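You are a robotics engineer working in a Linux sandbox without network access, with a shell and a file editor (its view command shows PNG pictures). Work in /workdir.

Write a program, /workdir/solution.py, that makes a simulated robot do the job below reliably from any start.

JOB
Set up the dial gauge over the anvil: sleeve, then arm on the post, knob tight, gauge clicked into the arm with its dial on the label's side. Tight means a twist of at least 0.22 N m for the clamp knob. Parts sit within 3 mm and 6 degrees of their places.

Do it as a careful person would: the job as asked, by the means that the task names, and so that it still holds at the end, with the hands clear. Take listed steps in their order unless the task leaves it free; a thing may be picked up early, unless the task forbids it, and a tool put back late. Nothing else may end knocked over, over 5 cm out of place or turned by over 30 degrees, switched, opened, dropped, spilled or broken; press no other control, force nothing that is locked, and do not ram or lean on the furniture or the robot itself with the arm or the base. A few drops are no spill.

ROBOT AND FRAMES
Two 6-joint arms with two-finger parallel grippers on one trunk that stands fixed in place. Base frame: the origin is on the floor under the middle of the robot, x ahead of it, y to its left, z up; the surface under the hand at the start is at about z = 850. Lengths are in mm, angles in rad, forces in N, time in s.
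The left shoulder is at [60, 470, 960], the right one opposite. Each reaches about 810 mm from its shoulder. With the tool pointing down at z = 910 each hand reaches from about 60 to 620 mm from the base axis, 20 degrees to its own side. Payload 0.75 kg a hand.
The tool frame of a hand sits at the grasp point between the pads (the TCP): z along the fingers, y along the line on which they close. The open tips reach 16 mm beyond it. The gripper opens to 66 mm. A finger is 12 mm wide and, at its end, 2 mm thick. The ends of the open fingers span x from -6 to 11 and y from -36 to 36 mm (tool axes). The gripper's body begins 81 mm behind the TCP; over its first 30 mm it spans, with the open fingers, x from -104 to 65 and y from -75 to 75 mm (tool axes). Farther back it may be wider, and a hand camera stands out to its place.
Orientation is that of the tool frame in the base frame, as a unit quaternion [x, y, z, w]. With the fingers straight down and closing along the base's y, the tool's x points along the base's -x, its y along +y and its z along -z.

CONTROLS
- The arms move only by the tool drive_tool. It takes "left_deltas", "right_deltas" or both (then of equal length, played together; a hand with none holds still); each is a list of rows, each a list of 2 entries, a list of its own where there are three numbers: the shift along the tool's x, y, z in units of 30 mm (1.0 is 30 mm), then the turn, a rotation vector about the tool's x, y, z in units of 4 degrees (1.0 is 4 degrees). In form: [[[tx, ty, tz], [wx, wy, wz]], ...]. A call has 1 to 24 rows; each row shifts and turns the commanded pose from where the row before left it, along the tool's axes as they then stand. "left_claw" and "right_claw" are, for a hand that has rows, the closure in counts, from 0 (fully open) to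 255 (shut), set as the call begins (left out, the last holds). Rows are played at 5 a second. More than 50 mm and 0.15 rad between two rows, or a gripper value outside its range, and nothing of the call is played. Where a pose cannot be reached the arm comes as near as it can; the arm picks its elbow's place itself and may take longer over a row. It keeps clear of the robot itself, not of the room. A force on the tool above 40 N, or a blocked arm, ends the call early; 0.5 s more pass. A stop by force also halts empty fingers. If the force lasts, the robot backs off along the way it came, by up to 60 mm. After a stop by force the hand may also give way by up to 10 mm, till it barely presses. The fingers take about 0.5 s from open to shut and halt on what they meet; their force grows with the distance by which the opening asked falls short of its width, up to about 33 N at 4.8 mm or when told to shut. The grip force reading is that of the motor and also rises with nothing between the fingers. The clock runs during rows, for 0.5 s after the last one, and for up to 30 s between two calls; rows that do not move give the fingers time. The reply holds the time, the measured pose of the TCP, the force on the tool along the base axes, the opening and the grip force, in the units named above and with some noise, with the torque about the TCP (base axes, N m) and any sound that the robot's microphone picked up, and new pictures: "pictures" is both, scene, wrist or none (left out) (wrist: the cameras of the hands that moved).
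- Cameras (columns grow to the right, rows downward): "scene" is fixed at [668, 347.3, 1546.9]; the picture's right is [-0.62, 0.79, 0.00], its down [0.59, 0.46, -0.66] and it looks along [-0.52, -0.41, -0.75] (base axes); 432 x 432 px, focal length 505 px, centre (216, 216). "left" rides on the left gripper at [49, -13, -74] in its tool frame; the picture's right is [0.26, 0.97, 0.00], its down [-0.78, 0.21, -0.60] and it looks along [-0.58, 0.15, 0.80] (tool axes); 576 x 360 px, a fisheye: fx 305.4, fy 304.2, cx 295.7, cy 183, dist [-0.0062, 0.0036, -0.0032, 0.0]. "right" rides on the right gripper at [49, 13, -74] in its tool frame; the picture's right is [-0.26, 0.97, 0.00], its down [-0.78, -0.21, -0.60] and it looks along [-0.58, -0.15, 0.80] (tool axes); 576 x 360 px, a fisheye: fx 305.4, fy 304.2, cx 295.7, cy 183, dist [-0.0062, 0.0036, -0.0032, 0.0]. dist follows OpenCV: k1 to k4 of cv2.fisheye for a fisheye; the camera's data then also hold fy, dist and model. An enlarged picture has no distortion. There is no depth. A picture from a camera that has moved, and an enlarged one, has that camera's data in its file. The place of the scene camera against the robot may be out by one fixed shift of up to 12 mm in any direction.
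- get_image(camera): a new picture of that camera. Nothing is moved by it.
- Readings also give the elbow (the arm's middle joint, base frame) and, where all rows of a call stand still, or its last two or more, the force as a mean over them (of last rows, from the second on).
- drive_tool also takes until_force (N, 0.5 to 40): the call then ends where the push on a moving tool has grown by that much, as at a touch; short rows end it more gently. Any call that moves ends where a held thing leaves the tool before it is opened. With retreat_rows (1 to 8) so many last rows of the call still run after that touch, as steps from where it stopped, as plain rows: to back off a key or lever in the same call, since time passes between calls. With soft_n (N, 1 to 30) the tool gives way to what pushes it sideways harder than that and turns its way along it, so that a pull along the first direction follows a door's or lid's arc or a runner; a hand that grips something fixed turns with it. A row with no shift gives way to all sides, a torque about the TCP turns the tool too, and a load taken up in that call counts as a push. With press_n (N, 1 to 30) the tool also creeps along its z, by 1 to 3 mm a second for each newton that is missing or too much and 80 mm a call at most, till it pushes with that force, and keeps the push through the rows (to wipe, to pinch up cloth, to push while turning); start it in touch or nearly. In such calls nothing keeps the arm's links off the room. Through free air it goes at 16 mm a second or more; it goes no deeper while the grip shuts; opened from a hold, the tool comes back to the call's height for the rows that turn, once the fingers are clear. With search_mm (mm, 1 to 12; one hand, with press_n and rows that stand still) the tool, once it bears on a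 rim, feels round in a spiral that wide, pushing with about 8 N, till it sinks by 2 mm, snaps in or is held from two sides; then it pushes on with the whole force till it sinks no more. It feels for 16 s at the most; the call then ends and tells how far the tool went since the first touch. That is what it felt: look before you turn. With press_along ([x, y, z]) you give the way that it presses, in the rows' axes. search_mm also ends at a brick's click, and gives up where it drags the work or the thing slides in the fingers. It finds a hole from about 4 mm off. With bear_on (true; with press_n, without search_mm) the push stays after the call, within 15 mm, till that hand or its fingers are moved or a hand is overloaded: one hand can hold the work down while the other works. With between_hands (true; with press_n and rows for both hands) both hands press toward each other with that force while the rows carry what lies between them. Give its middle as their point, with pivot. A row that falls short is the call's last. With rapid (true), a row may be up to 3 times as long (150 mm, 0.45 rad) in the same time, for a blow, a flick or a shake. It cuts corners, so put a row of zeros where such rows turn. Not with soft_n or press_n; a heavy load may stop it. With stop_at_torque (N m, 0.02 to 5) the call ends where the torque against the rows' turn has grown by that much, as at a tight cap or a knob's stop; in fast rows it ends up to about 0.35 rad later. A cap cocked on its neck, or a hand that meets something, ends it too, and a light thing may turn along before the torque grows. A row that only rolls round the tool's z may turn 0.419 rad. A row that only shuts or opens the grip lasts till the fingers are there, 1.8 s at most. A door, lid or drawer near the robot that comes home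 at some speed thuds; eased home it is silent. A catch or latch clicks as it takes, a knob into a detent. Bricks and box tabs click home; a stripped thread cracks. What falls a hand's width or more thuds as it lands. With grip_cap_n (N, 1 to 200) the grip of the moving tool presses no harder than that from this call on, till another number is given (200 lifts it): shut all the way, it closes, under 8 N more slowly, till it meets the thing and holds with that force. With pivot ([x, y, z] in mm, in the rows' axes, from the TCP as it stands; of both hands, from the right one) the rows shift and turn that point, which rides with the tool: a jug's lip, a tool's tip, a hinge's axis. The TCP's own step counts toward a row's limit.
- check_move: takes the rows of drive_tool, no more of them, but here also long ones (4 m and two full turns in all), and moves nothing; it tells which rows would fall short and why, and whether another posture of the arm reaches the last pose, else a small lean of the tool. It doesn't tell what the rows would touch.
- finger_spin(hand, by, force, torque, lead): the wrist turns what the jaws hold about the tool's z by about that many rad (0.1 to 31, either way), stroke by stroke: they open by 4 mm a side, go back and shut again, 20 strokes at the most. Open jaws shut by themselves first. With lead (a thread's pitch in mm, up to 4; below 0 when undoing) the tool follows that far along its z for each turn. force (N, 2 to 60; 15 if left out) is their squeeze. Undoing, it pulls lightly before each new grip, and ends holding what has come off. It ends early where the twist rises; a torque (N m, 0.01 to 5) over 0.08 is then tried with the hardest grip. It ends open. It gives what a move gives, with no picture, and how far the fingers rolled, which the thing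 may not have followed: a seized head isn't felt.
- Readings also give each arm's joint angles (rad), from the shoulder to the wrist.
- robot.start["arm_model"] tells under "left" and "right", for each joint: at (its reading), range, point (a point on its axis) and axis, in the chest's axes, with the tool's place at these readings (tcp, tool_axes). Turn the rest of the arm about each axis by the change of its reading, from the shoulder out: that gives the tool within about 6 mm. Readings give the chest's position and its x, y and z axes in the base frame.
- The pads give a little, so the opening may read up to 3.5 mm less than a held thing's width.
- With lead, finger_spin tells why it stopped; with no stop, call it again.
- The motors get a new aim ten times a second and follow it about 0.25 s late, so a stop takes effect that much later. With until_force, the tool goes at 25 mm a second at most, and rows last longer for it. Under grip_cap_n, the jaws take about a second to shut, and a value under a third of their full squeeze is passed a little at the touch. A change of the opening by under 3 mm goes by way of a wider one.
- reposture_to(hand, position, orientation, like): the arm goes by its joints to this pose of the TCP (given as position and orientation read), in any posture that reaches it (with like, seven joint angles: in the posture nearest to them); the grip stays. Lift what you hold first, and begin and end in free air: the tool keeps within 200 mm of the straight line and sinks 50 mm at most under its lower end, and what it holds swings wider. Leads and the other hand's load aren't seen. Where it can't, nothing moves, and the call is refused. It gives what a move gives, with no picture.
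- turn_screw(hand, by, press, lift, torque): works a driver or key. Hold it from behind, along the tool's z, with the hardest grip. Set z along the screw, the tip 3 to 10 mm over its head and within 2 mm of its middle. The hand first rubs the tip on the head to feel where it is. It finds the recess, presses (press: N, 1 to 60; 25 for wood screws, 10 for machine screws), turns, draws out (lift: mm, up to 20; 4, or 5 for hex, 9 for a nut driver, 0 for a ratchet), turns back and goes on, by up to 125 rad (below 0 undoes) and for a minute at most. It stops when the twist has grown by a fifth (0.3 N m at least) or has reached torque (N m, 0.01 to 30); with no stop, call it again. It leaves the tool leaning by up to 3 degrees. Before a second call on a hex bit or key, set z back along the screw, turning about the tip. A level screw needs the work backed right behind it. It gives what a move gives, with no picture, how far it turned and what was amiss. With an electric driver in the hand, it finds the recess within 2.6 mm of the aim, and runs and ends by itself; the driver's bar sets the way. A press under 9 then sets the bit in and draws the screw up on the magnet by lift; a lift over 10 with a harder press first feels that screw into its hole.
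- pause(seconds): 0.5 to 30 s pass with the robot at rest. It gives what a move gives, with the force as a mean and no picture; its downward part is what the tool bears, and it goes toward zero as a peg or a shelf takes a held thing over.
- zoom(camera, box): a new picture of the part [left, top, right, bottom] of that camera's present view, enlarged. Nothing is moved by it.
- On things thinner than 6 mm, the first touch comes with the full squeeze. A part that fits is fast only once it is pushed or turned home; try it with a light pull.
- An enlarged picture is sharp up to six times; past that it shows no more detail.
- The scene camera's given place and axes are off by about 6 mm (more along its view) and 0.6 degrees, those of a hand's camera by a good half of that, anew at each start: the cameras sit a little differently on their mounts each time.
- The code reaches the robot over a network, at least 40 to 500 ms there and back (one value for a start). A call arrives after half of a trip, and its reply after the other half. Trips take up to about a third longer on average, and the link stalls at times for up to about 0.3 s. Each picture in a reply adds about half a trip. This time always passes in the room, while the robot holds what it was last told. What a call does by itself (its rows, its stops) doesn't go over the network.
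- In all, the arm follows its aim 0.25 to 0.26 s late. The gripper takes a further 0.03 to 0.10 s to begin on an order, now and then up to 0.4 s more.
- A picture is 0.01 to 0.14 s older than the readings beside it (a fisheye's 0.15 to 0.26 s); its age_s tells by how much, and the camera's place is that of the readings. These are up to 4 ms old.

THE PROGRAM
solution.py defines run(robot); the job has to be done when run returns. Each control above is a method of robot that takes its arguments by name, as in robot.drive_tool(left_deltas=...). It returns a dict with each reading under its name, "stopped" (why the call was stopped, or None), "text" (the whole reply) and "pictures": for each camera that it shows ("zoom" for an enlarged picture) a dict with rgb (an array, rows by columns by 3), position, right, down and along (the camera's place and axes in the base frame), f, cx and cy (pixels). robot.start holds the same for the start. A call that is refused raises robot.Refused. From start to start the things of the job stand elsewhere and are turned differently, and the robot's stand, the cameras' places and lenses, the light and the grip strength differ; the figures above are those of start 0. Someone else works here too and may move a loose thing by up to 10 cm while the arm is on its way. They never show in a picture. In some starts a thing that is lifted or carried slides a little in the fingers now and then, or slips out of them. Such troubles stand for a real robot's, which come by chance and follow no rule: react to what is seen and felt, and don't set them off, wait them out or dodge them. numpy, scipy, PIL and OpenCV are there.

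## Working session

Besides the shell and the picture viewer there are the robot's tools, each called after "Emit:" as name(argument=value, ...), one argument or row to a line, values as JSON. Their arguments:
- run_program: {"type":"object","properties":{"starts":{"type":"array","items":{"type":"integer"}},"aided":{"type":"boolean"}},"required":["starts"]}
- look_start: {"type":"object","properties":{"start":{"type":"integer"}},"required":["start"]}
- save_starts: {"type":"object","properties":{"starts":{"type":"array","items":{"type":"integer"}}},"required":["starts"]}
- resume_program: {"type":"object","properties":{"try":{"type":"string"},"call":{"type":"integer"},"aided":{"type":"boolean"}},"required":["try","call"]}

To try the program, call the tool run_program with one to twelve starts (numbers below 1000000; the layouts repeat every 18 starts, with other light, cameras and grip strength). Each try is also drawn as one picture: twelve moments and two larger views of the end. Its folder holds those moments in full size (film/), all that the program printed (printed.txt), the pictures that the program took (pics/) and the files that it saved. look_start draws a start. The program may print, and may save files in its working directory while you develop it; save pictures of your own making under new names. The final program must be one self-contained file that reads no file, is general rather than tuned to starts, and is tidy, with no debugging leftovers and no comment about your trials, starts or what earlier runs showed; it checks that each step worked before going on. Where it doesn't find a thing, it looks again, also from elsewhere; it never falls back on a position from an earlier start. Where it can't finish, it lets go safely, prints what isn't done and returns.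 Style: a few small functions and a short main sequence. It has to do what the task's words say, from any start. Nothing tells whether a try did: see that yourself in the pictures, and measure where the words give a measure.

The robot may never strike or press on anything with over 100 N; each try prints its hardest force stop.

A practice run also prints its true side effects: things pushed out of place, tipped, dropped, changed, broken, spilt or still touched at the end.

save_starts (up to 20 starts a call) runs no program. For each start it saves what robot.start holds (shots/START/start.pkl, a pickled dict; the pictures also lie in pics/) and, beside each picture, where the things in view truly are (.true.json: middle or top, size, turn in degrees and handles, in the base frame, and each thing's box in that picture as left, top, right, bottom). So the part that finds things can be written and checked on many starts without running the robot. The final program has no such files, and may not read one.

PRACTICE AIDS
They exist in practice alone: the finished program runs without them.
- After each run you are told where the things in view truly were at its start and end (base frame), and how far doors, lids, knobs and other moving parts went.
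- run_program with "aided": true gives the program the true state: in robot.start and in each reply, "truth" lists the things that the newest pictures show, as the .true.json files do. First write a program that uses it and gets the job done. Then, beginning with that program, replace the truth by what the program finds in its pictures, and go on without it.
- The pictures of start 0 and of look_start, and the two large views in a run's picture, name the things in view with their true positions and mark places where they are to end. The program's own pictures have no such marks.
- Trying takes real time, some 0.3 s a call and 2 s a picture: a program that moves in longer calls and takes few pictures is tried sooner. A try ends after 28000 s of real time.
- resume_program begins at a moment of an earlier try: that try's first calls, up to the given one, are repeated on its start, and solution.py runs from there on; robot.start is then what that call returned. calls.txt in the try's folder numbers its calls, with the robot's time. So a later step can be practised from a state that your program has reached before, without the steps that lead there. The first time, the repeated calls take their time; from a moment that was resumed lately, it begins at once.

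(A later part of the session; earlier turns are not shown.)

```bash
cd /workdir && cat src/c_vis.py src/d_things.py
```

```text
# ---------------------------------------------------------------- shapes

# Each finish: brightness and yellowness against the bench top (log ratios), and how far its brightness can be trusted.
FINISH = {"bench": (0.0, 0.0, 0.35), "dark": (-1.3, 0.0, 0.3), "hole": (-1.8, 0.0, 0.5), "steel": (-0.2, 0.0, 0.55),
          "white": (0.1, 0.0, 0.2), "yellow": (-0.6, 1.2, 0.5), "blue": (-0.7, -0.7, 0.4), "wood": (-0.4, 0.6, 0.4)}


def edge_points(edges, place):
    """Points along edges (two ends, two face normals, whether the faces blend), with what their edge has."""
    p, q, f, g, smooth = (np.array(v) for v in zip(*edges))
    counts = np.maximum(1, (np.linalg.norm(q - p, axis=1) / 1.5 + 0.37).astype(int))
    k = np.repeat(np.arange(len(p)), counts)
    share = np.concatenate([(np.arange(n) + 0.5) / n for n in counts])
    rot = place[:3, :3].T
    return apply(place, p[k] + share[:, None] * (q - p)[k]), unit(q - p)[k] @ rot, np.stack([f, g], 1)[k] @ rot, smooth[k]


class Solid:
    """A prism along the z of its place, perhaps with a chamfered hole: points on its edges, and what it hides."""

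    def __init__(self, outline, low, high, finish, place=np.eye(4), hole=None, chamfer=0.0, glossy=False):
        self.low, self.high, self.finish, self.local = low, high, FINISH[finish], inv(place)
        loops = [np.asarray(outline, float)] + ([] if hole is None else [np.asarray(hole, float)[::-1]])
        self.corners = np.vstack(loops)
        self.sides = np.vstack([np.roll(loop, -1, 0) - loop for loop in loops])
        edges = []
        for loop, sunk in zip(loops, (0, chamfer)):
            a = np.c_[loop, np.zeros(len(loop))]
            b = np.roll(a, -1, 0)
            normals = unit(np.cross(b - a, Z))
            mouth = a.mean(0) + (a - a.mean(0)) * (1 + sunk / abs((a[0] - a.mean(0)) @ normals[0])) + high * Z
            for i, n in enumerate(normals):
                edges.append((a[i] + (high - sunk) * Z, b[i] + (high - sunk) * Z, n, Z, False))
                if sunk:
                    edges.append((mouth[i - 1], mouth[i], Z, Z, False))
                if high - low > 1:
                    edges.append((a[i] + low * Z, b[i] + low * Z, n, -Z, False))
                    edges.append((a[i] + low * Z, a[i] + (high - sunk) * Z, n, normals[i - 1], n @ normals[i - 1] > 0.5))
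        self.points, self.tangents, self.faces, self.smooth = edge_points(edges, place)
        self.glossy = np.full(len(self.points), glossy)

    def moved(self, pose):
        solid = copy(self)
        solid.local, solid.points = self.local @ inv(pose), apply(pose, self.points)
        solid.tangents, solid.faces = self.tangents @ pose[:3, :3].T, self.faces @ pose[:3, :3].T
        return solid

    def entry(self, eye, rays):
        """Where along each ray it enters the solid (inf for a miss)."""
        eye, rays = apply(self.local, eye), rays @ self.local[:3, :3].T + 1e-9
        to, across = self.corners - eye[:2], self.sides[:, ::-1] * (1, -1)
        rate = rays[:, :2] @ across.T
        wall = (to * across).sum(1) / rate
        share = (np.outer(rays[:, 1], to[:, 0]) - np.outer(rays[:, 0], to[:, 1])) / rate
        crossed, height = (share >= 0) & (share < 1), eye[2] + wall * rays[:, 2:]
        cap = (np.where(rays[:, 2] < 0, self.high, self.low) - eye[2]) / rays[:, 2]
        on_cap = ((crossed & (wall > cap[:, None])).sum(1) % 2 == 1) & (cap > 0)
        on_wall = crossed & (wall > 0) & (height > self.low) & (height < self.high)
        return np.minimum(np.where(on_cap, cap, np.inf), np.where(on_wall, wall, np.inf).min(1))


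class Lump:
    """The convex hull of some points, to be used like a Solid."""

    def __init__(self, corners, finish):
        hull, self.finish = ConvexHull(corners), FINISH[finish]
        self.corners, self.planes = hull.points, hull.equations
        edges = [(*hull.points[np.intersect1d(hull.simplices[i], hull.simplices[j])], self.planes[i, :3], self.planes[j, :3], True)
                 for i, near in enumerate(hull.neighbors) for j in near if i < j and self.planes[i, :3] @ self.planes[j, :3] < 0.999]
        self.points, self.tangents, self.faces, self.smooth = edge_points(edges, np.eye(4))
        self.glossy = np.full(len(self.points), False)

    def entry(self, eye, rays):
        rate = rays @ self.planes[:, :3].T + 1e-12
        t = -(self.planes[:, :3] @ eye + self.planes[:, 3]) / rate
        first = np.where(rate < 0, t, -np.inf).max(1)
        return np.where((first > 0) & (first < np.where(rate > 0, t, np.inf).min(1)), first, np.inf)

    def distance(self, points):
        return (points @ self.planes[:, :3].T + self.planes[:, 3]).max(1).min(initial=np.inf)


def circle(radius, x=0.0, y=0.0, lobes=0, depth=0.0):
    n = 70 if radius > 10 else 36
    a = np.arange(n) * 2 * np.pi / n
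    r = radius - depth * (1 - np.cos(lobes * a)) / 2
    return np.c_[x + r * np.cos(a), y + r * np.sin(a)]


def rectangle(x0, x1, y0, y1):
    return [(x0, y0), (x1, y0), (x1, y1), (x0, y1)]


class Shape:
    def __init__(self, *solids):
        self.solids = solids
        for name in ("points", "tangents", "faces", "smooth", "glossy"):
            setattr(self, name, np.concatenate([getattr(s, name) for s in solids]))


# ---------------------------------------------------------------- pictures

class View:
    """An enlarged picture with its camera."""

    def __init__(self, picture):
        self.rgb = picture["rgb"]
        axes = np.column_stack([picture["right"], picture["down"], picture["along"]])
        self.pose = frame(Rotation.from_matrix(axes).as_matrix(), picture["position"])
        self.f, self.centre = picture["f"], np.array([picture["cx"], picture["cy"]]) - 0.5
        r, g, b = self.rgb.astype(np.float32).transpose(2, 0, 1) + 12
        light = (r + g + b) / 3
        self.tone = np.dstack([light, (r + g) / 2 - b]) / cv2.GaussianBlur(light, (0, 0), 25)[..., None]
        self.blurred = {}

    def project(self, points):
        return self.centre + self.f * points[..., :2] / np.maximum(points[..., 2:], 1e-3)

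    def rays(self, pixels):
        return np.concatenate([(pixels - self.centre) / self.f, np.ones(pixels.shape[:-1] + (1,))], -1)

    def holds(self, pixels, rim=3):
        return ((pixels > rim) & (pixels < np.array(self.rgb.shape[1::-1]) - 1 - rim)).all(-1)

    def sample(self, pixels, blur):
        if blur not in self.blurred:
            self.blurred[blur] = cv2.GaussianBlur(self.tone, (0, 0), blur)
        p = pixels.astype(np.float32)
        return cv2.remap(self.blurred[blur], p[..., 0], p[..., 1], cv2.INTER_LINEAR, borderMode=cv2.BORDER_REPLICATE)


def first_hits(things, rays):
    """For rays from the camera: the depth, the finish and the number of the first of the things that each meets."""
    depth, finish = np.full(len(rays), np.inf), np.tile(FINISH["bench"], (len(rays), 1))
    which = np.full(len(rays), -1)
    for k, (shape, pose) in enumerate(things):
        eye, turned = inv(pose)[:3, 3], rays @ pose[:3, :3]
        for solid in shape.solids:
            t = solid.entry(eye, turned)
            nearer = t < depth
            depth[nearer], finish[nearer], which[nearer] = t[nearer], solid.finish, k
    return depth, finish, which


class Edges:
    """The edge points of a shape that a view shows, and the step in tone to be expected at each."""

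    def __init__(self, view, shape, pose, others=(), most=500):
        # A glossy face that is seen at a flat angle mirrors the bench and shows no edge of its own.
        facing = np.einsum("nij,nj->ni", shape.faces, unit(inv(pose)[:3, 3] - shape.points)) > 0.4 * shape.glossy[:, None]
        points = apply(pose, shape.points)
        keep = np.flatnonzero(np.where(shape.smooth, facing[:, 0] != facing[:, 1], facing.any(1))
                              & (points[:, 2] > 15) & view.holds(view.project(points)))
        keep = keep[np.linspace(0, len(keep) - 1, min(most, len(keep))).astype(int)]
        self.view, self.points, self.tangents = view, shape.points[keep], shape.tangents[keep]
        points, pixels, normals = self.placed(pose)
        rays = view.rays(np.vstack([pixels + 1.5 * normals, pixels - 1.5 * normals]))
        depth, finish, _ = (v.reshape(2, len(keep), *v.shape[1:]) for v in first_hits([(shape, pose), *others], rays))
        seen = depth.min(0) > points[:, 2] - 1.0 - 12 * points[:, 2] / view.f
        if others:
            rays = view.rays(np.vstack([pixels + k * normals for k in (-8, 8)]))
            seen &= first_hits(others, rays)[0].reshape(2, -1).min(0) > points[:, 2]
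        step = finish[0, :, :2] - finish[1, :, :2]
        step[np.abs(step[:, 0]) < finish[:, :, 2].sum(0), 0] = 0
        step[:, 0] *= np.where(step[:, 1] == 0, 1, 0.3)
        self.points, self.tangents, self.step = self.points[seen], self.tangents[seen], unit(step[seen])
        self.signed = self.step.any(1)

    def placed(self, pose):
        points = apply(pose, self.points)
        pixels = self.view.project(points)
        along = unit(self.view.project(points + 0.1 * self.tangents @ pose[:3, :3].T) - pixels)
        return points, pixels, np.c_[along[:, 1], -along[:, 0]]

    def strength(self, pixels, normals, reach):
        """How well the picture shows each expected step, at places up to reach pixels to either side."""
        stride = max(0.5, reach / 10)
        offsets = np.arange(-round(reach / stride) - 2, round(reach / stride) + 3) * stride
        tone = self.view.sample(pixels[:, None] + offsets[:, None] * normals[:, None], max(0.9, 0.8 * stride))
        slope = (tone[:, 2:] - tone[:, :-2]) * max(1.0, 0.9 / stride)
        signed = np.maximum((slope * self.step[:, None]).sum(2), 0)
        return offsets[1:-1], np.where(self.signed[:, None], signed, np.abs(slope[..., 0]))

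    def match(self, pose, reach):
        """For each point: how far off the picture's edge lies, its weight, and how a change of pose moves the point."""
        points, pixels, normals = self.placed(pose)
        offsets, strength = self.strength(pixels, normals, reach)
        before, peak, after = strength[:, :-2], strength[:, 1:-1], strength[:, 2:]
        merit = np.where((peak >= before) & (peak > after), np.sqrt(peak), 0) * np.exp(-0.7 * (offsets[1:-1] / reach) ** 2)
        at = np.arange(len(points)), merit.argmax(1)
        bend = np.minimum(before[at] - 2 * peak[at] + after[at], -1e-9)
        off = offsets[1:-1][at[1]] + np.clip((before[at] - after[at]) / bend / 2, -0.5, 0.5) * (offsets[1] - offsets[0])
        weight = np.clip(peak[at] / 0.12 - 0.15, 0, 1) * (merit[at] > 0) * np.where(self.signed, 1, 0.5)
        pull = np.c_[normals, -(normals * points[:, :2]).sum(1) / points[:, 2]] * self.view.f / points[:, 2:]
        pull = pull @ pose[:3, :3]
        return off, weight, np.c_[pull, np.cross(self.points, pull)]

    def agreement(self, pose, reach):
        """The share of the points that have an edge of the picture close by."""
        if len(self.points) < 15:
            return 0.0
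        off, weight, _ = self.match(pose, reach)
        return (weight * np.exp(-(2 * off / reach) ** 2)).sum() / np.where(self.signed, 1, 0.5).sum()


def doubt(pose, across, up, tilt, yaw, pivot=None):
    """The prior for a pose that may be out by so many mm and degrees, along and about the room's axes at a pivot."""
    axes = np.kron(np.eye(2), pose[:3, :3])
    if pivot is not None:
        axes[:3, 3:] = np.cross(pose[:3, :3].T, pivot - pose[:3, 3]).T
    return axes.T @ np.diag(1 / np.r_[across, across, up, np.radians([tilt, tilt, yaw])] ** 2) @ axes


def fit(view, shape, guess, prior, others=(), reaches=(12, 8, 5, 3, 2)):
    """The pose of a shape in the camera's frame, drawn to the picture's edges, and the share of them that fits."""
    pose = guess
    for reach in reaches:
        edges = Edges(view, shape, pose, others)
        if len(edges.points) < 15:
            return pose, 0.0
        for _ in range(3):
            off, weight, jacobian = edges.match(pose, reach)
            change, away = np.zeros(6), step_of(inv(guess) @ pose)
            for width in (1.0, 0.5, 0.3):
                w = weight / (1 + ((off - jacobian @ change) / (width * reach)) ** 2) ** 2 / (1 + reach ** 2 / 4)
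                change = np.linalg.solve(jacobian.T @ (w[:, None] * jacobian) + prior, jacobian.T @ (w * off) - prior @ away)
            pose = pose @ motion(change)
    return pose, edges.agreement(pose, 3)


def vote(tones, pixels, normals, step, span):
    """The mean response of some edge points, each in the best of some images, at shifts of up to span (columns, rows)."""
    pad = max(span) + int(np.abs(pixels - np.clip(pixels, 0, np.array(tones[0].shape[1::-1]) - 1)).max()) + 2
    slopes = [np.nan_to_num(np.dstack(np.gradient(cv2.GaussianBlur(t, (0, 0), 1.0), axis=(1, 0)))) for t in tones]
    slopes = [np.pad(s / (np.linalg.norm(s, axis=2, keepdims=True) + 0.04), ((pad, pad), (pad, pad), (0, 0))) for s in slopes]
    total = 0
    for (u, v), n, s in zip(np.rint(pixels).astype(int) + pad - span, normals, step):
        mix = np.outer(n, s if s.any() else (1, 0)).reshape(1, 4)
        response = np.array([cv2.transform(g[v:v + 2 * span[1] + 1, u:u + 2 * span[0] + 1], mix) for g in slopes])
        total = total + (np.maximum(response, 0) ** 2 if s.any() else 0.5 * response ** 2).max(0)
    return total / np.where(step.any(1), 1, 0.5).sum()


def locate(view, shape, guess, prior, others, angle):
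    """As fit, for a guess that may be off by the given angle as the camera sees it."""
    edges = Edges(view, shape, guess, others, most=160)
    if len(edges.points) < 15:
        return guess, 0.0
    points, pixels, normals = edges.placed(guess)
    shrink = float(np.clip(np.ptp(pixels, axis=0).max() / 70, 2, 6))
    tone = cv2.resize(view.tone, None, fx=1 / shrink, fy=1 / shrink, interpolation=cv2.INTER_AREA)
    span, middle, fits = int(angle * view.f / shrink) + 1, points.mean(0), []
    votes = vote([tone], (pixels + 0.5) / shrink - 0.5, normals, edges.step, (span, span))
    for _ in range(2):
        v, u = np.unravel_index(votes.argmax(), votes.shape)
        moved = view.rays(view.project(middle) + (np.array([u, v]) - span) * shrink) * middle[2]
        fits.append(fit(view, shape, shift(*(moved - middle)) @ guess, prior, others, (18, 12, 8, 5, 3, 2)))
        votes[max(v - 3, 0):v + 4, max(u - 3, 0):u + 4] = 0
    return max(fits, key=lambda f: f[1])


# ---------------------------------------------------------------- the things of the job

BENCH = 850.0
POST, ANVIL = 38.0, -34.0
FACING = turn(Y, -np.pi / 2)

# Stand: origin under its middle, label toward -x. Arm: origin under its square hole, bar along x.
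# Gauge: origin in the middle of its body, stem down, dial toward -x.
STAND = Shape(Solid(rectangle(-42, 42, -62, 62), 0, 38.2, "dark", glossy=True),
              Solid(rectangle(-8.5, 8.5, POST - 8.5, POST + 8.5), 38.2, 90.8, "steel"),
              Solid(circle(4, 0, POST), 90.8, 103.3, "steel"),
              Solid(circle(16, 0, ANVIL), 43.9, 44.8, "steel"),
              Solid(rectangle(12.5, 29, -45.3, 45.3), 42, 42.2, "white", FACING, glossy=True))
REST = Shape(Solid(rectangle(-32, 32, -32, 32), 0, 52, "wood"), Solid(circle(4.65), 52, 52.1, "hole"))
SLEEVE = Shape(Solid(circle(17), 0, 35, "yellow", hole=circle(12.35), chamfer=1.2))
ARM = Shape(Solid(rectangle(-15.8, 30.3, -16, 16), 0, 17.6, "blue", hole=rectangle(-9.3, 9.3, -9.3, 9.3), chamfer=1.4),
            Solid(rectangle(30.3, 83, -10.9, 10.9), 0, 17.6, "blue", hole=circle(4.2, POST - ANVIL)),
            Solid(circle(8.5, POST - ANVIL), 17.6, 17.7, "yellow", hole=circle(5.6, POST - ANVIL)))
KNOB = Shape(Solid(circle(17, lobes=7, depth=2.3), 14.1, 25.6, "dark"), Solid(circle(11), 0, 14.1, "dark"))
GAUGE = Shape(Solid(circle(27.1), -8.6, 7, "steel", FACING), Solid(circle(28), 7, 11, "dark", FACING),
              Solid(circle(25.3), 11, 11.2, "white", FACING), Solid(circle(7), -32.2, -26, "steel"),
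              Solid(circle(4), -54.4, -32.2, "steel"), Solid(circle(1.55), -77.3, -54.4, "steel"),
              Solid(circle(4), 26, 33.9, "steel"))


class Thing:
    """A thing of the job: its shape, the ways to hold it, the turns that leave it alike, and where it is."""

    def __init__(self, name, shape, lies, width=0.0, grasps=(), twins=(np.eye(4),)):
        self.name, self.shape, self.lies, self.width, self.grasps, self.twins = name, shape, lies, width, grasps, twins
        filled = np.vstack([s.points.mean(0) + k * (s.points - s.points.mean(0)) for s in shape.solids for k in (1, 0.5)])
        self.cloud = filled[np.unique(np.floor(filled / 4), axis=0, return_index=True)[1]]
        self.pose = None


Grasp = namedtuple("Grasp", "tool worth")
# A way to lie on the bench: the pose, the height of the outline seen from above, and the turn after which it repeats.
Lie = namedtuple("Lie", "pose outline period")


def from_above(place, leans, depth=0.0, flips=(0,)):
    """Tool poses that come down the z of a place and close along its y, leaning by so many degrees."""
    return [Grasp(place @ turn(Y, np.radians(180 - lean)) @ turn(Z, np.radians(flip)) @ shift(-3, 0, depth), -abs(lean) / 4)
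            for lean in leans for flip in flips]


def spins(count):
    return [turn(Z, k * 2 * np.pi / count) for k in range(count)]


def make_things():
    leans = (0, 10, -10, 18, -18, 26, -26)
    round_rim = [Grasp(g.tool, -abs(roll) / 10 + depth / 3) for roll in (0, 20, -20, 40, -40) for depth in (-10.5, -2)
                 for g in from_above(turn(X, np.radians(roll)) @ FACING, range(-30, 211, 15), depth, (0, 180))]
    upright = np.eye(4)
    return [Thing("stand", STAND, [Lie(upright, 39, 360)]), Thing("rest", REST, [Lie(upright, 52, 90)]),
            Thing("sleeve", SLEEVE, [Lie(upright, 35, 15)], 34, from_above(shift(z=22), leans, -5), spins(24)),
            Thing("arm", ARM, [Lie(upright, 18, 360)], 32, from_above(shift(5, 0, 11), leans, -9, (0, 180))),
            Thing("knob", KNOB, [Lie(upright, 24, 52)], 33, from_above(shift(z=20), leans, -6), spins(24)),
            Thing("gauge", GAUGE, [Lie(shift(z=10) @ inv(FACING), 19, 360), Lie(shift(z=11) @ FACING, 17, 360)], 56, round_rim)]
```

```bash
cd /workdir && cat src/e_hand.py src/f_look.py
```

```text
# ---------------------------------------------------------------- the hands

OPEN = 66.0
PICTURE = [108, 0, 468, 360]


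def finger_lumps(width, sections):
    """Both fingers between two cross-sections, each given as z, its span in x and its span outward from the pad."""
    corners = np.array([(x, width / 2 + y, z) for z, xs, ys in sections for x in xs for y in ys])
    return [Lump(corners * (1, side, 1), "dark") for side in (1, -1)]


@lru_cache(None)
def gripper(width):
    """The finger tips, the finger roots, the body and the camera, in the tool's frame."""
    tips = finger_lumps(width, [(16, (-1.3, 9.07), (0, 0.01)), (-38, (-19.75, 18.85), (4.85, 27.2))])
    roots = finger_lumps(width, [(-32, (-18, 17), (5, 24)), (-50, (-24, 31), (6, 33)), (-81, (-24, 31), (2, 42))])
    boxes = [((-104, 65), (-75, 75), (-140, -81)), ((30, 72), (-36, 36), (-100, -66))]
    return tips + roots + [Lump(list(product(*box)), "dark") for box in boxes]


class Hand:
    """One arm. Its poses are true ones: the readings are corrected by what its camera has seen of the stand."""

    def __init__(self, robot, side):
        self.robot, self.side, self.sign = robot, side, 1 if side == "left" else -1
        self.take(robot.start)
        self.given_mount = self.mount = inv(self.read) @ View(robot.start["pictures"][side]).pose
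        self.offset, self.twist = np.zeros(3), np.eye(3)
        self.held, self.grip = None, None
        self.restart()

    def take(self, reply):
        self.read = frame(Rotation.from_quat(reply[self.side + "_orientation"]).as_matrix(), reply[self.side + "_position"])
        self.width, self.reply = reply[self.side + "_width"], reply

    def restart(self):
        """Go on from where the hand stands."""
        self.command, self.aim = self.read, inverse(self.side, self.read)
        self.anchor, self.sense, self.bias = self.aim, np.zeros(6), np.zeros(6)

    @property
    def pose(self):
        return frame(self.twist @ self.read[:3, :3], self.read[:3, 3] + self.offset)

    def learn(self, pose):
        """Take this as the true pose of the tool."""
        self.offset, self.twist = pose[:3, 3] - self.read[:3, 3], pose[:3, :3] @ self.read[:3, :3].T
        if self.held:
            self.held.pose = pose @ self.grip

    def joints(self, pose):
        return inverse(self.side, frame(self.twist.T @ pose[:3, :3], pose[:3, 3] - self.offset))

    def pose_at(self, joints):
        read = forward(self.side, joints)
        return frame(self.twist @ read[:3, :3], read[:3, 3] + self.offset)

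    def row(self, joints):
        """The next row on the way to some joint angles. It leads each joint by the play that friction gives it."""
        going = joints - self.anchor
        moves = (going * self.sense > 0) | (np.abs(going) > 0.002)
        self.sense, self.anchor = np.where(moves, np.sign(going), self.sense), np.where(moves, joints, self.anchor)
        play = np.radians([0.27, 0.58 + 0.5 * joints[1], 0.45, 0.15, 0.17, 0.25])
        before, self.command, self.aim = self.command, forward(self.side, joints + self.bias + play * self.sense), joints
        step = step_of(inv(before) @ self.command)
        return [(step[:3] / 30).tolist(), (step[3:] / np.radians(4)).tolist()]

    def drive(self, rows, opening=None, **options):
        options[self.side + "_deltas"] = rows
        if opening is not None:
            options[self.side + "_claw"] = int(round(255 * (1 - min(opening, OPEN) / OPEN)))
        self.take(self.robot.drive_tool(**options))
        return self.reply["stopped"]

    def follow(self, path, opening=None):
        for first in range(0, len(path), 24):
            stopped = self.drive([self.row(q) for q in path[first:first + 24]], opening)
            if stopped:
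                self.restart()
                raise Trouble(f"the {self.side} hand was stopped: {stopped}")

    def trim(self, gain=0.8):
        """Make up for what the joints are short of their aim."""
        self.bias = self.bias + gain * (self.aim - inverse(self.side, self.read))

    def line(self, goal, stride=12.0, opening=None):
        start = self.pose_at(self.aim)
        way = step_of(inv(start) @ goal)
        count = int(max(np.linalg.norm(way[:3]) / stride, np.linalg.norm(way[3:]) / 0.07)) + 1
        self.follow([self.joints(start @ motion(way * (k + 1) / count)) for k in range(count)], opening)

    def settle(self, goal, within=0.8, tries=5):
        """Come to a nearby pose with each joint's play taken up the way it will turn on going down."""
        if np.linalg.norm(step_of(inv(self.pose_at(self.aim)) @ goal) * (1, 1, 1, 150, 150, 150)) > 6:
            self.line(goal)
        joints = self.joints(goal)
        back = np.radians([0.45, 0.6, 0.6, 0.5, 0.5, 0.5]) * np.where(self.joints(shift(z=-10) @ goal) > joints, 1, -1)
        for _ in range(tries):
            self.follow([joints - k * back for k in (1, 1, 0.6, 0.3, 0, 0)])
            if np.linalg.norm((self.pose - goal)[:3, 3] * (1, 1, 0.3)) < within:
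                break
            self.trim(0.7)

    def lifted(self, joints, level):
        """The joint angles, with the shoulder turned back till the hand and its load are above a level."""
        points = np.vstack([lump.corners for lump in gripper(OPEN)] + ([apply(self.grip, self.held.cloud)] if self.held else []))
        while apply(self.pose_at(joints), points)[:, 2].min() < level:
            joints = joints - (0, 0.005, 0, 0, 0, 0)
        return joints

    def travel(self, goal, level, opening=None):
        """Up to a level, across by the joints, and down to the goal."""
        start, end = self.aim, self.joints(goal)
        if joint_margin(end) < 0:
            raise Trouble(f"the {self.side} hand cannot reach its goal")
        over = [self.lifted(start + (end - start) * k, level) for k in np.linspace(0, 1, 12)]
        self.follow(self.paced([start] + over) + [over[-1]], opening)
        self.trim()
        self.follow(self.paced([over[-1], end]) + [end])
        self.trim()

    def paced(self, corners):
        """Joint angles along a path, a gentle row apart."""
        steps = np.array([step_of(inv(forward(self.side, a)) @ forward(self.side, b)) for a, b in zip(corners, corners[1:])])
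        along = np.r_[0, np.cumsum(np.maximum(np.linalg.norm(steps[:, :3], axis=1) / 22, np.linalg.norm(steps[:, 3:], axis=1) / 0.11))]
        marks = np.linspace(0, along[-1], int(along[-1]) + 2)[1:]
        return list(np.array([np.interp(marks, along, q) for q in np.transpose(corners)]).T)

    def jaws(self, opening, rows=4):
        self.follow([self.aim] * rows, opening)

    def picture(self, box=PICTURE):
        view = View(self.robot.zoom(camera=self.side, box=box)["pictures"]["zoom"])
        self.read = view.pose @ inv(self.given_mount)
        view.pose = self.pose @ self.mount
        return view

    def fingers(self, count=4):
        """The fingers as the camera has them."""
        return Shape(*gripper(round(self.width))[:count]), inv(self.mount)


# ---------------------------------------------------------------- looking

FITS = 0.4
CELL = 2.5
GRID = np.stack(np.meshgrid(np.arange(160, 640, CELL), np.arange(-400, 440, CELL), [BENCH], indexing="ij"), -1)[:, :, 0]


class Cell:
    """The two hands and what is known of the bench."""

    def __init__(self, robot):
        self.hands = [Hand(robot, side) for side in ("left", "right")]
        self.things = make_things()
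        self.stand, self.rest, self.sleeve, self.arm, self.knob, self.gauge = self.things
        self.clutter = np.zeros((0, 3))

    def others(self, thing):
        return [t for t in self.things if t is not thing and t.pose is not None]

    def obstacles(self, thing):
        return np.vstack([apply(t.pose, t.cloud) for t in self.others(thing)])

    def level(self, thing=None):
        """A height at which the hand passes over everything."""
        return self.obstacles(thing)[:, 2].max() + 22

    def sight(self, hand, view, thing, prior, angle=None):
        """Where a view shows a thing that is about where it was thought to be, or None."""
        view.pose = hand.pose @ hand.mount
        guess = inv(view.pose) @ thing.pose
        hiders = [(t.shape, inv(view.pose) @ t.pose) for t in self.others(thing)] + [hand.fingers()]
        if len(Edges(view, thing.shape, guess, hiders).points) < 50:
            return None
        if angle:
            pose, score = locate(view, thing.shape, guess, prior, hiders, angle)
        else:
            pose, score = fit(view, thing.shape, guess, prior, hiders)
        return view.pose @ pose if score > FITS else None

    def look(self, hand):
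        """A new picture, with the held thing's place in the hand brought up to date."""
        view = hand.picture()
        if hand.held:
            hand.held.pose = hand.pose @ hand.grip
            found = self.sight(hand, view, hand.held, doubt(hand.held.pose, 3, 3, 4, 3), 0.1)
            if found is None:
                raise Trouble(f"the {hand.held.name} is not seen in the {hand.side} hand")
            hand.held.pose, hand.grip = found, inv(hand.pose) @ found
        return view

    def bearings(self, hand, view, thing, near=False):
        """Correct the hand's pose by a thing whose pose is known. True if the view shows it."""
        spread = (1.5, 1.5, 0.3, 0.3) if near else (5, 5, 2, 2)
        found = self.sight(hand, view, thing, doubt(thing.pose, *spread, hand.pose[:3, 3]), None if near else 0.1)
        if found is not None:
            hand.learn(thing.pose @ inv(found) @ hand.pose)
        return found is not None

    def track(self, hand, view, thing):
        """Correct the pose of a thing. True if the view shows it."""
        found = self.sight(hand, view, thing, doubt(thing.pose, 8, 3, 1.5, 5), 0.12)
        if found is not None:
            thing.pose = found
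        return found is not None
```

```bash
cd /workdir && cat src/f_m_find.py src/g_plan.py src/h_steps.py; cat solution.py; cat dev/devrun.py
```

```text
def covered(view, things):
    """The pixels of a view that some things cover, with a little to spare."""
    mask = np.zeros(view.rgb.shape[:2], np.uint8)
    for shape, pose in things:
        for solid in shape.solids:
            points = apply(pose, solid.points)
            if (points[:, 2] > 5).sum() > 2:
                cv2.fillConvexPoly(mask, cv2.convexHull(view.project(points[points[:, 2] > 5]).astype(np.int32)), 1)
    return cv2.dilate(mask, np.ones((9, 9))) > 0


def onto_grid(view, image, hidden, height):
    """An image of a view, laid out on the bench's grid for what lies at the given height; nan where it isn't seen."""
    pixels = view.project(apply(inv(view.pose), GRID + height * Z)).astype(np.float32)
    image = np.where(hidden[..., None], np.nan, cv2.GaussianBlur(image, (0, 0), 1.5))
    return cv2.remap(image, pixels, None, cv2.INTER_LINEAR, borderValue=(np.nan,) * 4)


def likely_poses(view, hidden, shape, lie):
    """The few poses at which the outline of a thing, lying one way, best matches a view."""
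    far, span, found = 4000.0, np.array(GRID.shape[1::-1]) // 2, []
    plan = View({"rgb": np.zeros(GRID.shape), "position": GRID[0, 0] + (lie.outline + far) * Z,
                 "right": Y, "down": X, "along": -Z, "f": far / CELL, "cx": 0.5, "cy": 0.5})
    tones = [onto_grid(view, view.tone, hidden, height) for height in (lie.outline, 0)]
    middle = apply(lie.pose, shape.points).mean(0) * (1, 1, 0)
    for yaw in np.radians(np.arange(0, lie.period, 10)):
        pose = shift(*GRID[span[1], span[0]]) @ turn(Z, yaw) @ shift(*-middle) @ lie.pose
        edges = Edges(plan, shape, inv(plan.pose) @ pose, most=120)
        _, pixels, normals = edges.placed(inv(plan.pose) @ pose)
        votes = vote(tones, pixels, normals, edges.step, span)
        for _ in range(2):
            v, u = np.unravel_index(votes.argmax(), votes.shape)
            found.append((votes[v, u], shift((v - span[1]) * CELL, (u - span[0]) * CELL) @ pose))
            votes[max(v - 8, 0):v + 9, max(u - 8, 0):u + 9] = 0
    kept = []
    for _, pose in sorted(found, key=lambda f: -f[0]):
        if len(kept) < 6 and all(np.linalg.norm(step_of(inv(pose) @ other) * (1, 1, 1, 20, 20, 20)) > 25 for other in kept):
            kept.append(pose)
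    return kept


def turned_round(view, shape, pose, hiders):
    """Of the poses that are turned about the upright from the given one, the three that match a view best."""
    poses = [pose @ turn(pose[2, :3], yaw) for yaw in np.radians(np.arange(0, 360, 5))]
    return sorted(poses, key=lambda p: -Edges(view, shape, inv(view.pose) @ p, hiders, 300).agreement(inv(view.pose) @ p, 6))[:3]


def search(view, shape, poses, hiders, tilt):
    """Of the fits from some poses, the best: its score, scaled down by how much of the thing is hidden, and its pose."""
    best = (0.0, poses[0])
    for pose in poses:
        found, score = locate(view, shape, inv(view.pose) @ pose, doubt(pose, 10, 2 * tilt, tilt, 10), hiders, 0.04)
        shown = (len(Edges(view, shape, found, hiders).points) / max(len(Edges(view, shape, found).points), 1)
                 * view.holds(view.project(apply(found, shape.points))).mean())
        best = max(best, (score * np.sqrt(shown), view.pose @ found), key=lambda b: b[0])
    return best


# ---------------------------------------------------------------- choosing a hand and a grasp

Move = namedtuple("Move", "merit hand grip goal")


def opening_for(thing):
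    return min(OPEN, thing.width + 18)


def clearance(tool, opening, points):
    """The least distance from the hand at a pose to some points."""
    points = apply(inv(tool), points)
    points = points[(np.abs(points - (-20, 0, -60)) < (105, 95, 100)).all(1)]
    return min(lump.distance(points) for lump in gripper(opening))


def merit(hand, tool, opening, obstacles, rise):
    """How well a hand can come down to a pose from so far above it; -inf if it can't."""
    margin = min(joint_margin(hand.joints(shift(z=z) @ tool)) for z in (0, rise))
    lowest = [apply(tool, lump.corners)[:, 2].min() - BENCH for lump in gripper(opening)]
    if margin < 0.03 or min(lowest) < 0.5 or min(lowest[2:]) < 10:
        return -np.inf
    room = min(clearance(shift(z=z) @ tool, opening, obstacles) for z in (0, rise / 2, rise))
    return -np.inf if room < 1 else 12 * np.log(min(room, 14) / 14) + 25 * min(margin - 0.25, 0)


def best_twin(hand, thing, pose, grasp, obstacles, rise):
    """Of the poses that leave a thing alike, the one at which the hand holds it best, with its merit."""
    poses = [pose @ twin for twin in thing.twins]
    return max(((merit(hand, p @ grasp.tool, opening_for(thing), obstacles, rise), p) for p in poses), key=lambda m: m[0])


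def moves(cell, thing, start, goal, rise):
    """The ways to take a thing from one pose to another with one grasp, the best first."""
    obstacles, found = cell.obstacles(thing), []
    for hand, grasp in product(cell.hands, thing.grasps):
        there, placed = best_twin(hand, thing, goal, grasp, obstacles, rise)
        if there > -np.inf:
            here, picked = best_twin(hand, thing, start, grasp, obstacles, HOVER)
            if here > -np.inf:
                found.append(Move(here + there + grasp.worth, hand, inv(grasp.tool) @ inv(picked) @ start, placed @ inv(picked) @ start))
    return sorted(found, key=lambda move: -move.merit)


def vantage(cell, hand, thing, tool):
    """A pose back from the given one, and turned like it, from which the hand's camera sees most of a thing."""
    def shown(pose):
        lumps = [apply(pose, lump.corners) for lump in gripper(OPEN)] + ([apply(pose @ hand.grip, hand.held.cloud)] if hand.held else [])
        if joint_margin(hand.joints(pose)) < 0.03 or np.vstack(lumps)[:, 2].min() < cell.level(hand.held) - 8:
            return -1.0
        points = apply(inv(pose @ hand.mount) @ thing.pose, thing.cloud)
        u, v = (points[:, :2] / np.maximum(points[:, 2:], 1)).T
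        return np.mean((np.abs(u) < 0.6) & (v > -0.6) & (v < -0.15)) - np.linalg.norm((pose - tool)[:3, 3]) / 600
    steps = (-60, -30, 0, 30, 60)
    return max((shift(x, y, z) @ tool for x in steps for y in steps for z in (20, 50, 80)), key=shown)


# ---------------------------------------------------------------- handling

HOVER = 45.0


def park(cell, hand):
    home = frame(at=(230, 380 * hand.sign, 1080)) @ turn(Y, np.pi)
    if np.linalg.norm(hand.pose[:3, 3] - home[:3, 3]) > 40:
        hand.travel(home, cell.level())


def go(cell, hand, goal, opening=None):
    """Take a hand to a pose, with the other one out of its way."""
    for other in cell.hands:
        if other is not hand:
            park(cell, other)
    hand.travel(goal, cell.level(hand.held), opening)


def pick(cell, thing, move):
    hand = move.hand
    go(cell, hand, shift(z=HOVER) @ thing.pose @ inv(move.grip), opening_for(thing))
    for _ in range(2):
        if not cell.track(hand, cell.look(hand), thing):
            raise Trouble(f"the {thing.name} is not where it was")
        tool = thing.pose @ inv(move.grip)
        hand.settle(shift(z=24) @ tool, 1.5, 3)
    hand.line(tool, 6)
    hand.jaws(0)
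    if not -5 < hand.width - thing.width < 3:
        raise Trouble(f"the fingers missed the {thing.name}")
    hand.held, hand.grip = thing, inv(hand.pose) @ thing.pose
    hand.line(shift(z=HOVER) @ tool, 8)
    cell.look(hand)


def miss(pose, goal):
    """How far a pose is to the side of a goal, and by what angle it is turned from it."""
    return np.linalg.norm((pose - goal)[:2, 3]), np.linalg.norm(step_of(inv(goal) @ pose)[3:])


def line_up(cell, hand, base, goal):
    """Bring the held thing to a pose over another, by sight."""
    for _ in range(4):
        hand.settle(goal @ inv(hand.grip))
        if not cell.bearings(hand, cell.look(hand), base, near=True):
            raise Trouble(f"the {base.name} is not seen")
        aside, angle = miss(hand.held.pose, goal)
        if aside < 0.9 and angle < 0.025:
            break


def release(cell, hand):
    thing = hand.held
    thing.pose = hand.pose @ hand.grip
    hand.jaws(opening_for(thing))
    hand.held = None
    hand.line(shift(z=HOVER) @ hand.pose, 8)
import sys; sys.path.insert(0,'/workdir/dev')
import devrun
from devrun import *
def run(robot):
    robot=hook(robot); cell=Cell(robot); VERBOSE[0]=False
    truth_survey(cell,all_truth(start_no()))
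    S=cell.stand.pose
    for thing,base,goal,mouth in [(cell.sleeve,cell.stand,S@shift(0,POST,39),52),(cell.arm,cell.stand,S@shift(0,POST,74)@turn(Z,-np.pi/2),17),(cell.knob,cell.arm,S@shift(0,POST,92),13)]:
        ms=moves(cell,thing,thing.pose,goal,mouth+20); say(thing.name,len(ms),[(float(round(m.merit,1)),m.hand.side) for m in ms[:5]])
        m=ms[0]; h=m.hand; pick(cell,thing,m)
        go(cell,h,vantage(cell,h,cell.stand,shift(z=mouth)@m.goal@inv(h.grip))); v=cell.look(h); cell.bearings(h,v,cell.stand)
        if base is not cell.stand: cell.track(h,v,base); say('arm',six(inv(S)@base.pose))
        h.line(shift(z=mouth+22)@m.goal@inv(h.grip)); cell.bearings(h,cell.look(h),base,near=True)
        line_up(cell,h,base,shift(z=mouth+4)@m.goal); say('lined',six(inv(m.goal)@thing.pose))
        if thing is cell.knob: break
        for z in (mouth-8,-2):
            h.line(shift(z=z)@m.goal@inv(h.grip),4); say('at',z,six(inv(m.goal)@h.pose@h.grip))
        release(cell,h); v=cell.look(h); cell.bearings(h,v,cell.stand,near=True); cell.track(h,v,thing); say('after',six(inv(m.goal)@thing.pose)); thing.pose=m.goal
    VERBOSE[0]=True
    for z in (mouth-3,mouth-6,mouth-9):
        h.line(shift(z=z)@m.goal@inv(h.grip),2); say('at',z,six(inv(m.goal)@h.pose@h.grip))
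    cell.bearings(h,cell.look(h),base,near=True); say('seen',six(inv(m.goal)@thing.pose),'tool',h.pose[:3,2]*100,np.degrees(h.aim))
    h.jaws(0,1); save(cell,'knob',goal=m.goal)
"""dev hooks: logging, overlays, aided survey"""
import os,time,pickle,numpy as np,cv2
import main as M
from main import *
from rig0 import Log
import models0
np.set_printoptions(precision=1,suppress=True,linewidth=200,floatmode='fixed')
OUT=None; ROBOT=None
def say(*a):
    print(f'[{ROBOT.n}]',*a,file=OUT,flush=True)
NAME={id(getattr(M,n)):n.lower() for n in 'STAND REST SLEEVE ARM KNOB GAUGE'.split()}
def six(t): return step_of(t)*[1,1,1,57.3,57.3,57.3]
def hook(robot):
    global OUT,ROBOT
    OUT=open('out.txt','w'); ROBOT=Log(robot); os.makedirs('ov',exist_ok=True)
    sight=Cell.sight; loc=M.locate; last={}
    def locate(view,shape,guess,spread,others=(),*a,**k):
        p,s=loc(view,shape,guess,spread,others,*a,**k); last['r']=(p,s,others,guess); return p,s
    M.locate=locate; fit0=M.fit
    def fit(view,shape,guess,spread,others=(),*a,**k):
        p,s=fit0(view,shape,guess,spread,others,*a,**k); last['r']=(p,s,others,guess); return p,s
    M.fit=fit
    def sight2(self,hand,view,thing,*a):
        last.clear(); before=thing.pose; r=sight(self,hand,view,thing,*a)
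        if last:
            p,s,others,g=last['r']; e=Edges(view,thing.shape,p,others,most=3000)
            if not hasattr(view,'ov'): view.ov=view.rgb[...,::-1].copy()
            if len(e.points):
              for q,sg in zip(e.placed(p)[1],e.signed): cv2.circle(view.ov,tuple((q*16).astype(int)),12,((0,255,0) if sg else (255,0,255)) if r is not None else (0,0,255),-1,cv2.LINE_AA,4)
            cv2.imwrite(f'ov/{ROBOT.n:03d}.jpg',view.ov)
            w=view.pose@p; c=hand.pose[:3,3]; d=np.r_[apply(w@inv(before),c)-c,six(w@inv(before))[3:]]
            say('  see',hand.side[0],thing.name,f'{s:.2f}',len(e.points),d,'' if r is not None else 'REJECTED')
        return r
    Cell.sight=sight2
    drive=Hand.drive
    def drive2(self,rows,opening=None,**o):
        r=drive(self,rows,opening,**o); R=self.reply; s=self.side
        if VERBOSE[0] or r or o: say('   drive',s[0],len(rows),o or '',self.pose[:3,3],'err',self.read[:3,3]-forward(s,self.aim)[:3,3],'F',np.array(R[s+'_contact_force']),'T',R[s+'_wrist_torque'],'w',self.width,r or '',extra(R))
        return r
    Hand.drive=drive2
    return ROBOT
VERBOSE=[True]
def extra(R):
    return ' | '.join(l for l in R['text'].split('\n') if not l.startswith(('left','right','t:','chest','truth')))[:400]
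def truth_survey(cell,truth):
    key={'gauge stand':'stand','gauge rest':'rest','height sleeve':'sleeve','gauge arm':'arm','clamp knob':'knob','dial gauge':'gauge'}
    for t in truth:
        if t['name'] in key: getattr(cell,key[t['name']]).pose=models0.true_pose(t)
    cell.stand.pose=cell.stand.pose.copy(); cell.stand.pose[2,3]=850
    for h in cell.hands: park(cell,h)
    c=cell.stand.pose[:3,3]
    for h in cell.hands:
        go(cell,h,frame(at=(c[0]-150,h.sign*max(h.sign*c[1]+40,10),1040))@turn(Z,-h.sign*(.25+.5*(h.sign*c[1]<-30)))@turn(Y,np.pi))
        v=h.picture(); g=inv(h.mount)
        p,s=locate(v,Shape(*gripper(66)[:2]),g,doubt(h.pose,3,3,.3,.3),[(Shape(*gripper(66)[2:4]),g)],.1); h.mount=inv(p); v.pose=h.pose@h.mount
        say('mount',h.side,s,six(inv(g)@p))
        f=cell.sight(h,v,cell.stand,doubt(cell.stand.pose,5,5,5,5,h.pose[:3,3])/9,.22); h.learn(cell.stand.pose@inv(f)@h.pose); cell.bearings(h,v,cell.stand); say('hand',h.offset,six(frame(h.twist))[3:])
def all_truth(start):
    import json,glob
    d={}
    for f in glob.glob(f'/workdir/shots/{start%18}/pics/*.true.json'):
        j=json.load(open(f)); j=j if isinstance(j,list) else j.get('things',j.get('truth'))
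        for t in j: d[t['name']]=t
    return list(d.values())
def start_no(): return int(os.getcwd().split('start')[-1])

def save(cell,name,**extra):
    d={'n':ROBOT.n,'things':{t.name:{k:v for k,v in vars(t).items() if k in('pose','done')} for t in cell.things},'extra':extra,'clutter':cell.clutter,
       'hands':[{k:(v.name if k=='held' and v else v) for k,v in vars(h).items() if k not in('robot','reply')} for h in cell.hands]}
    pickle.dump(d,open(f'ck_{name}.pkl','wb')); say('checkpoint',name)
def restore(robot,run,name):
    import glob
    folder=glob.glob(f'/workdir/runs/{run}*')[0]; d=pickle.load(open(f'{folder}/ck_{name}.pkl','rb'))
    class R: start=pickle.load(open(f'/workdir/shots/0/start.pkl','rb'))
    cell=Cell(R); by={t.name:t for t in cell.things}; ROBOT.n=d['n']; cell.clutter=d['clutter']
    for n,v in d['things'].items(): vars(by[n]).update(v)
    for h,v in zip(cell.hands,d['hands']): vars(h).update(v); h.held=by.get(v['held']); h.robot=robot
    return cell,d['extra']
```

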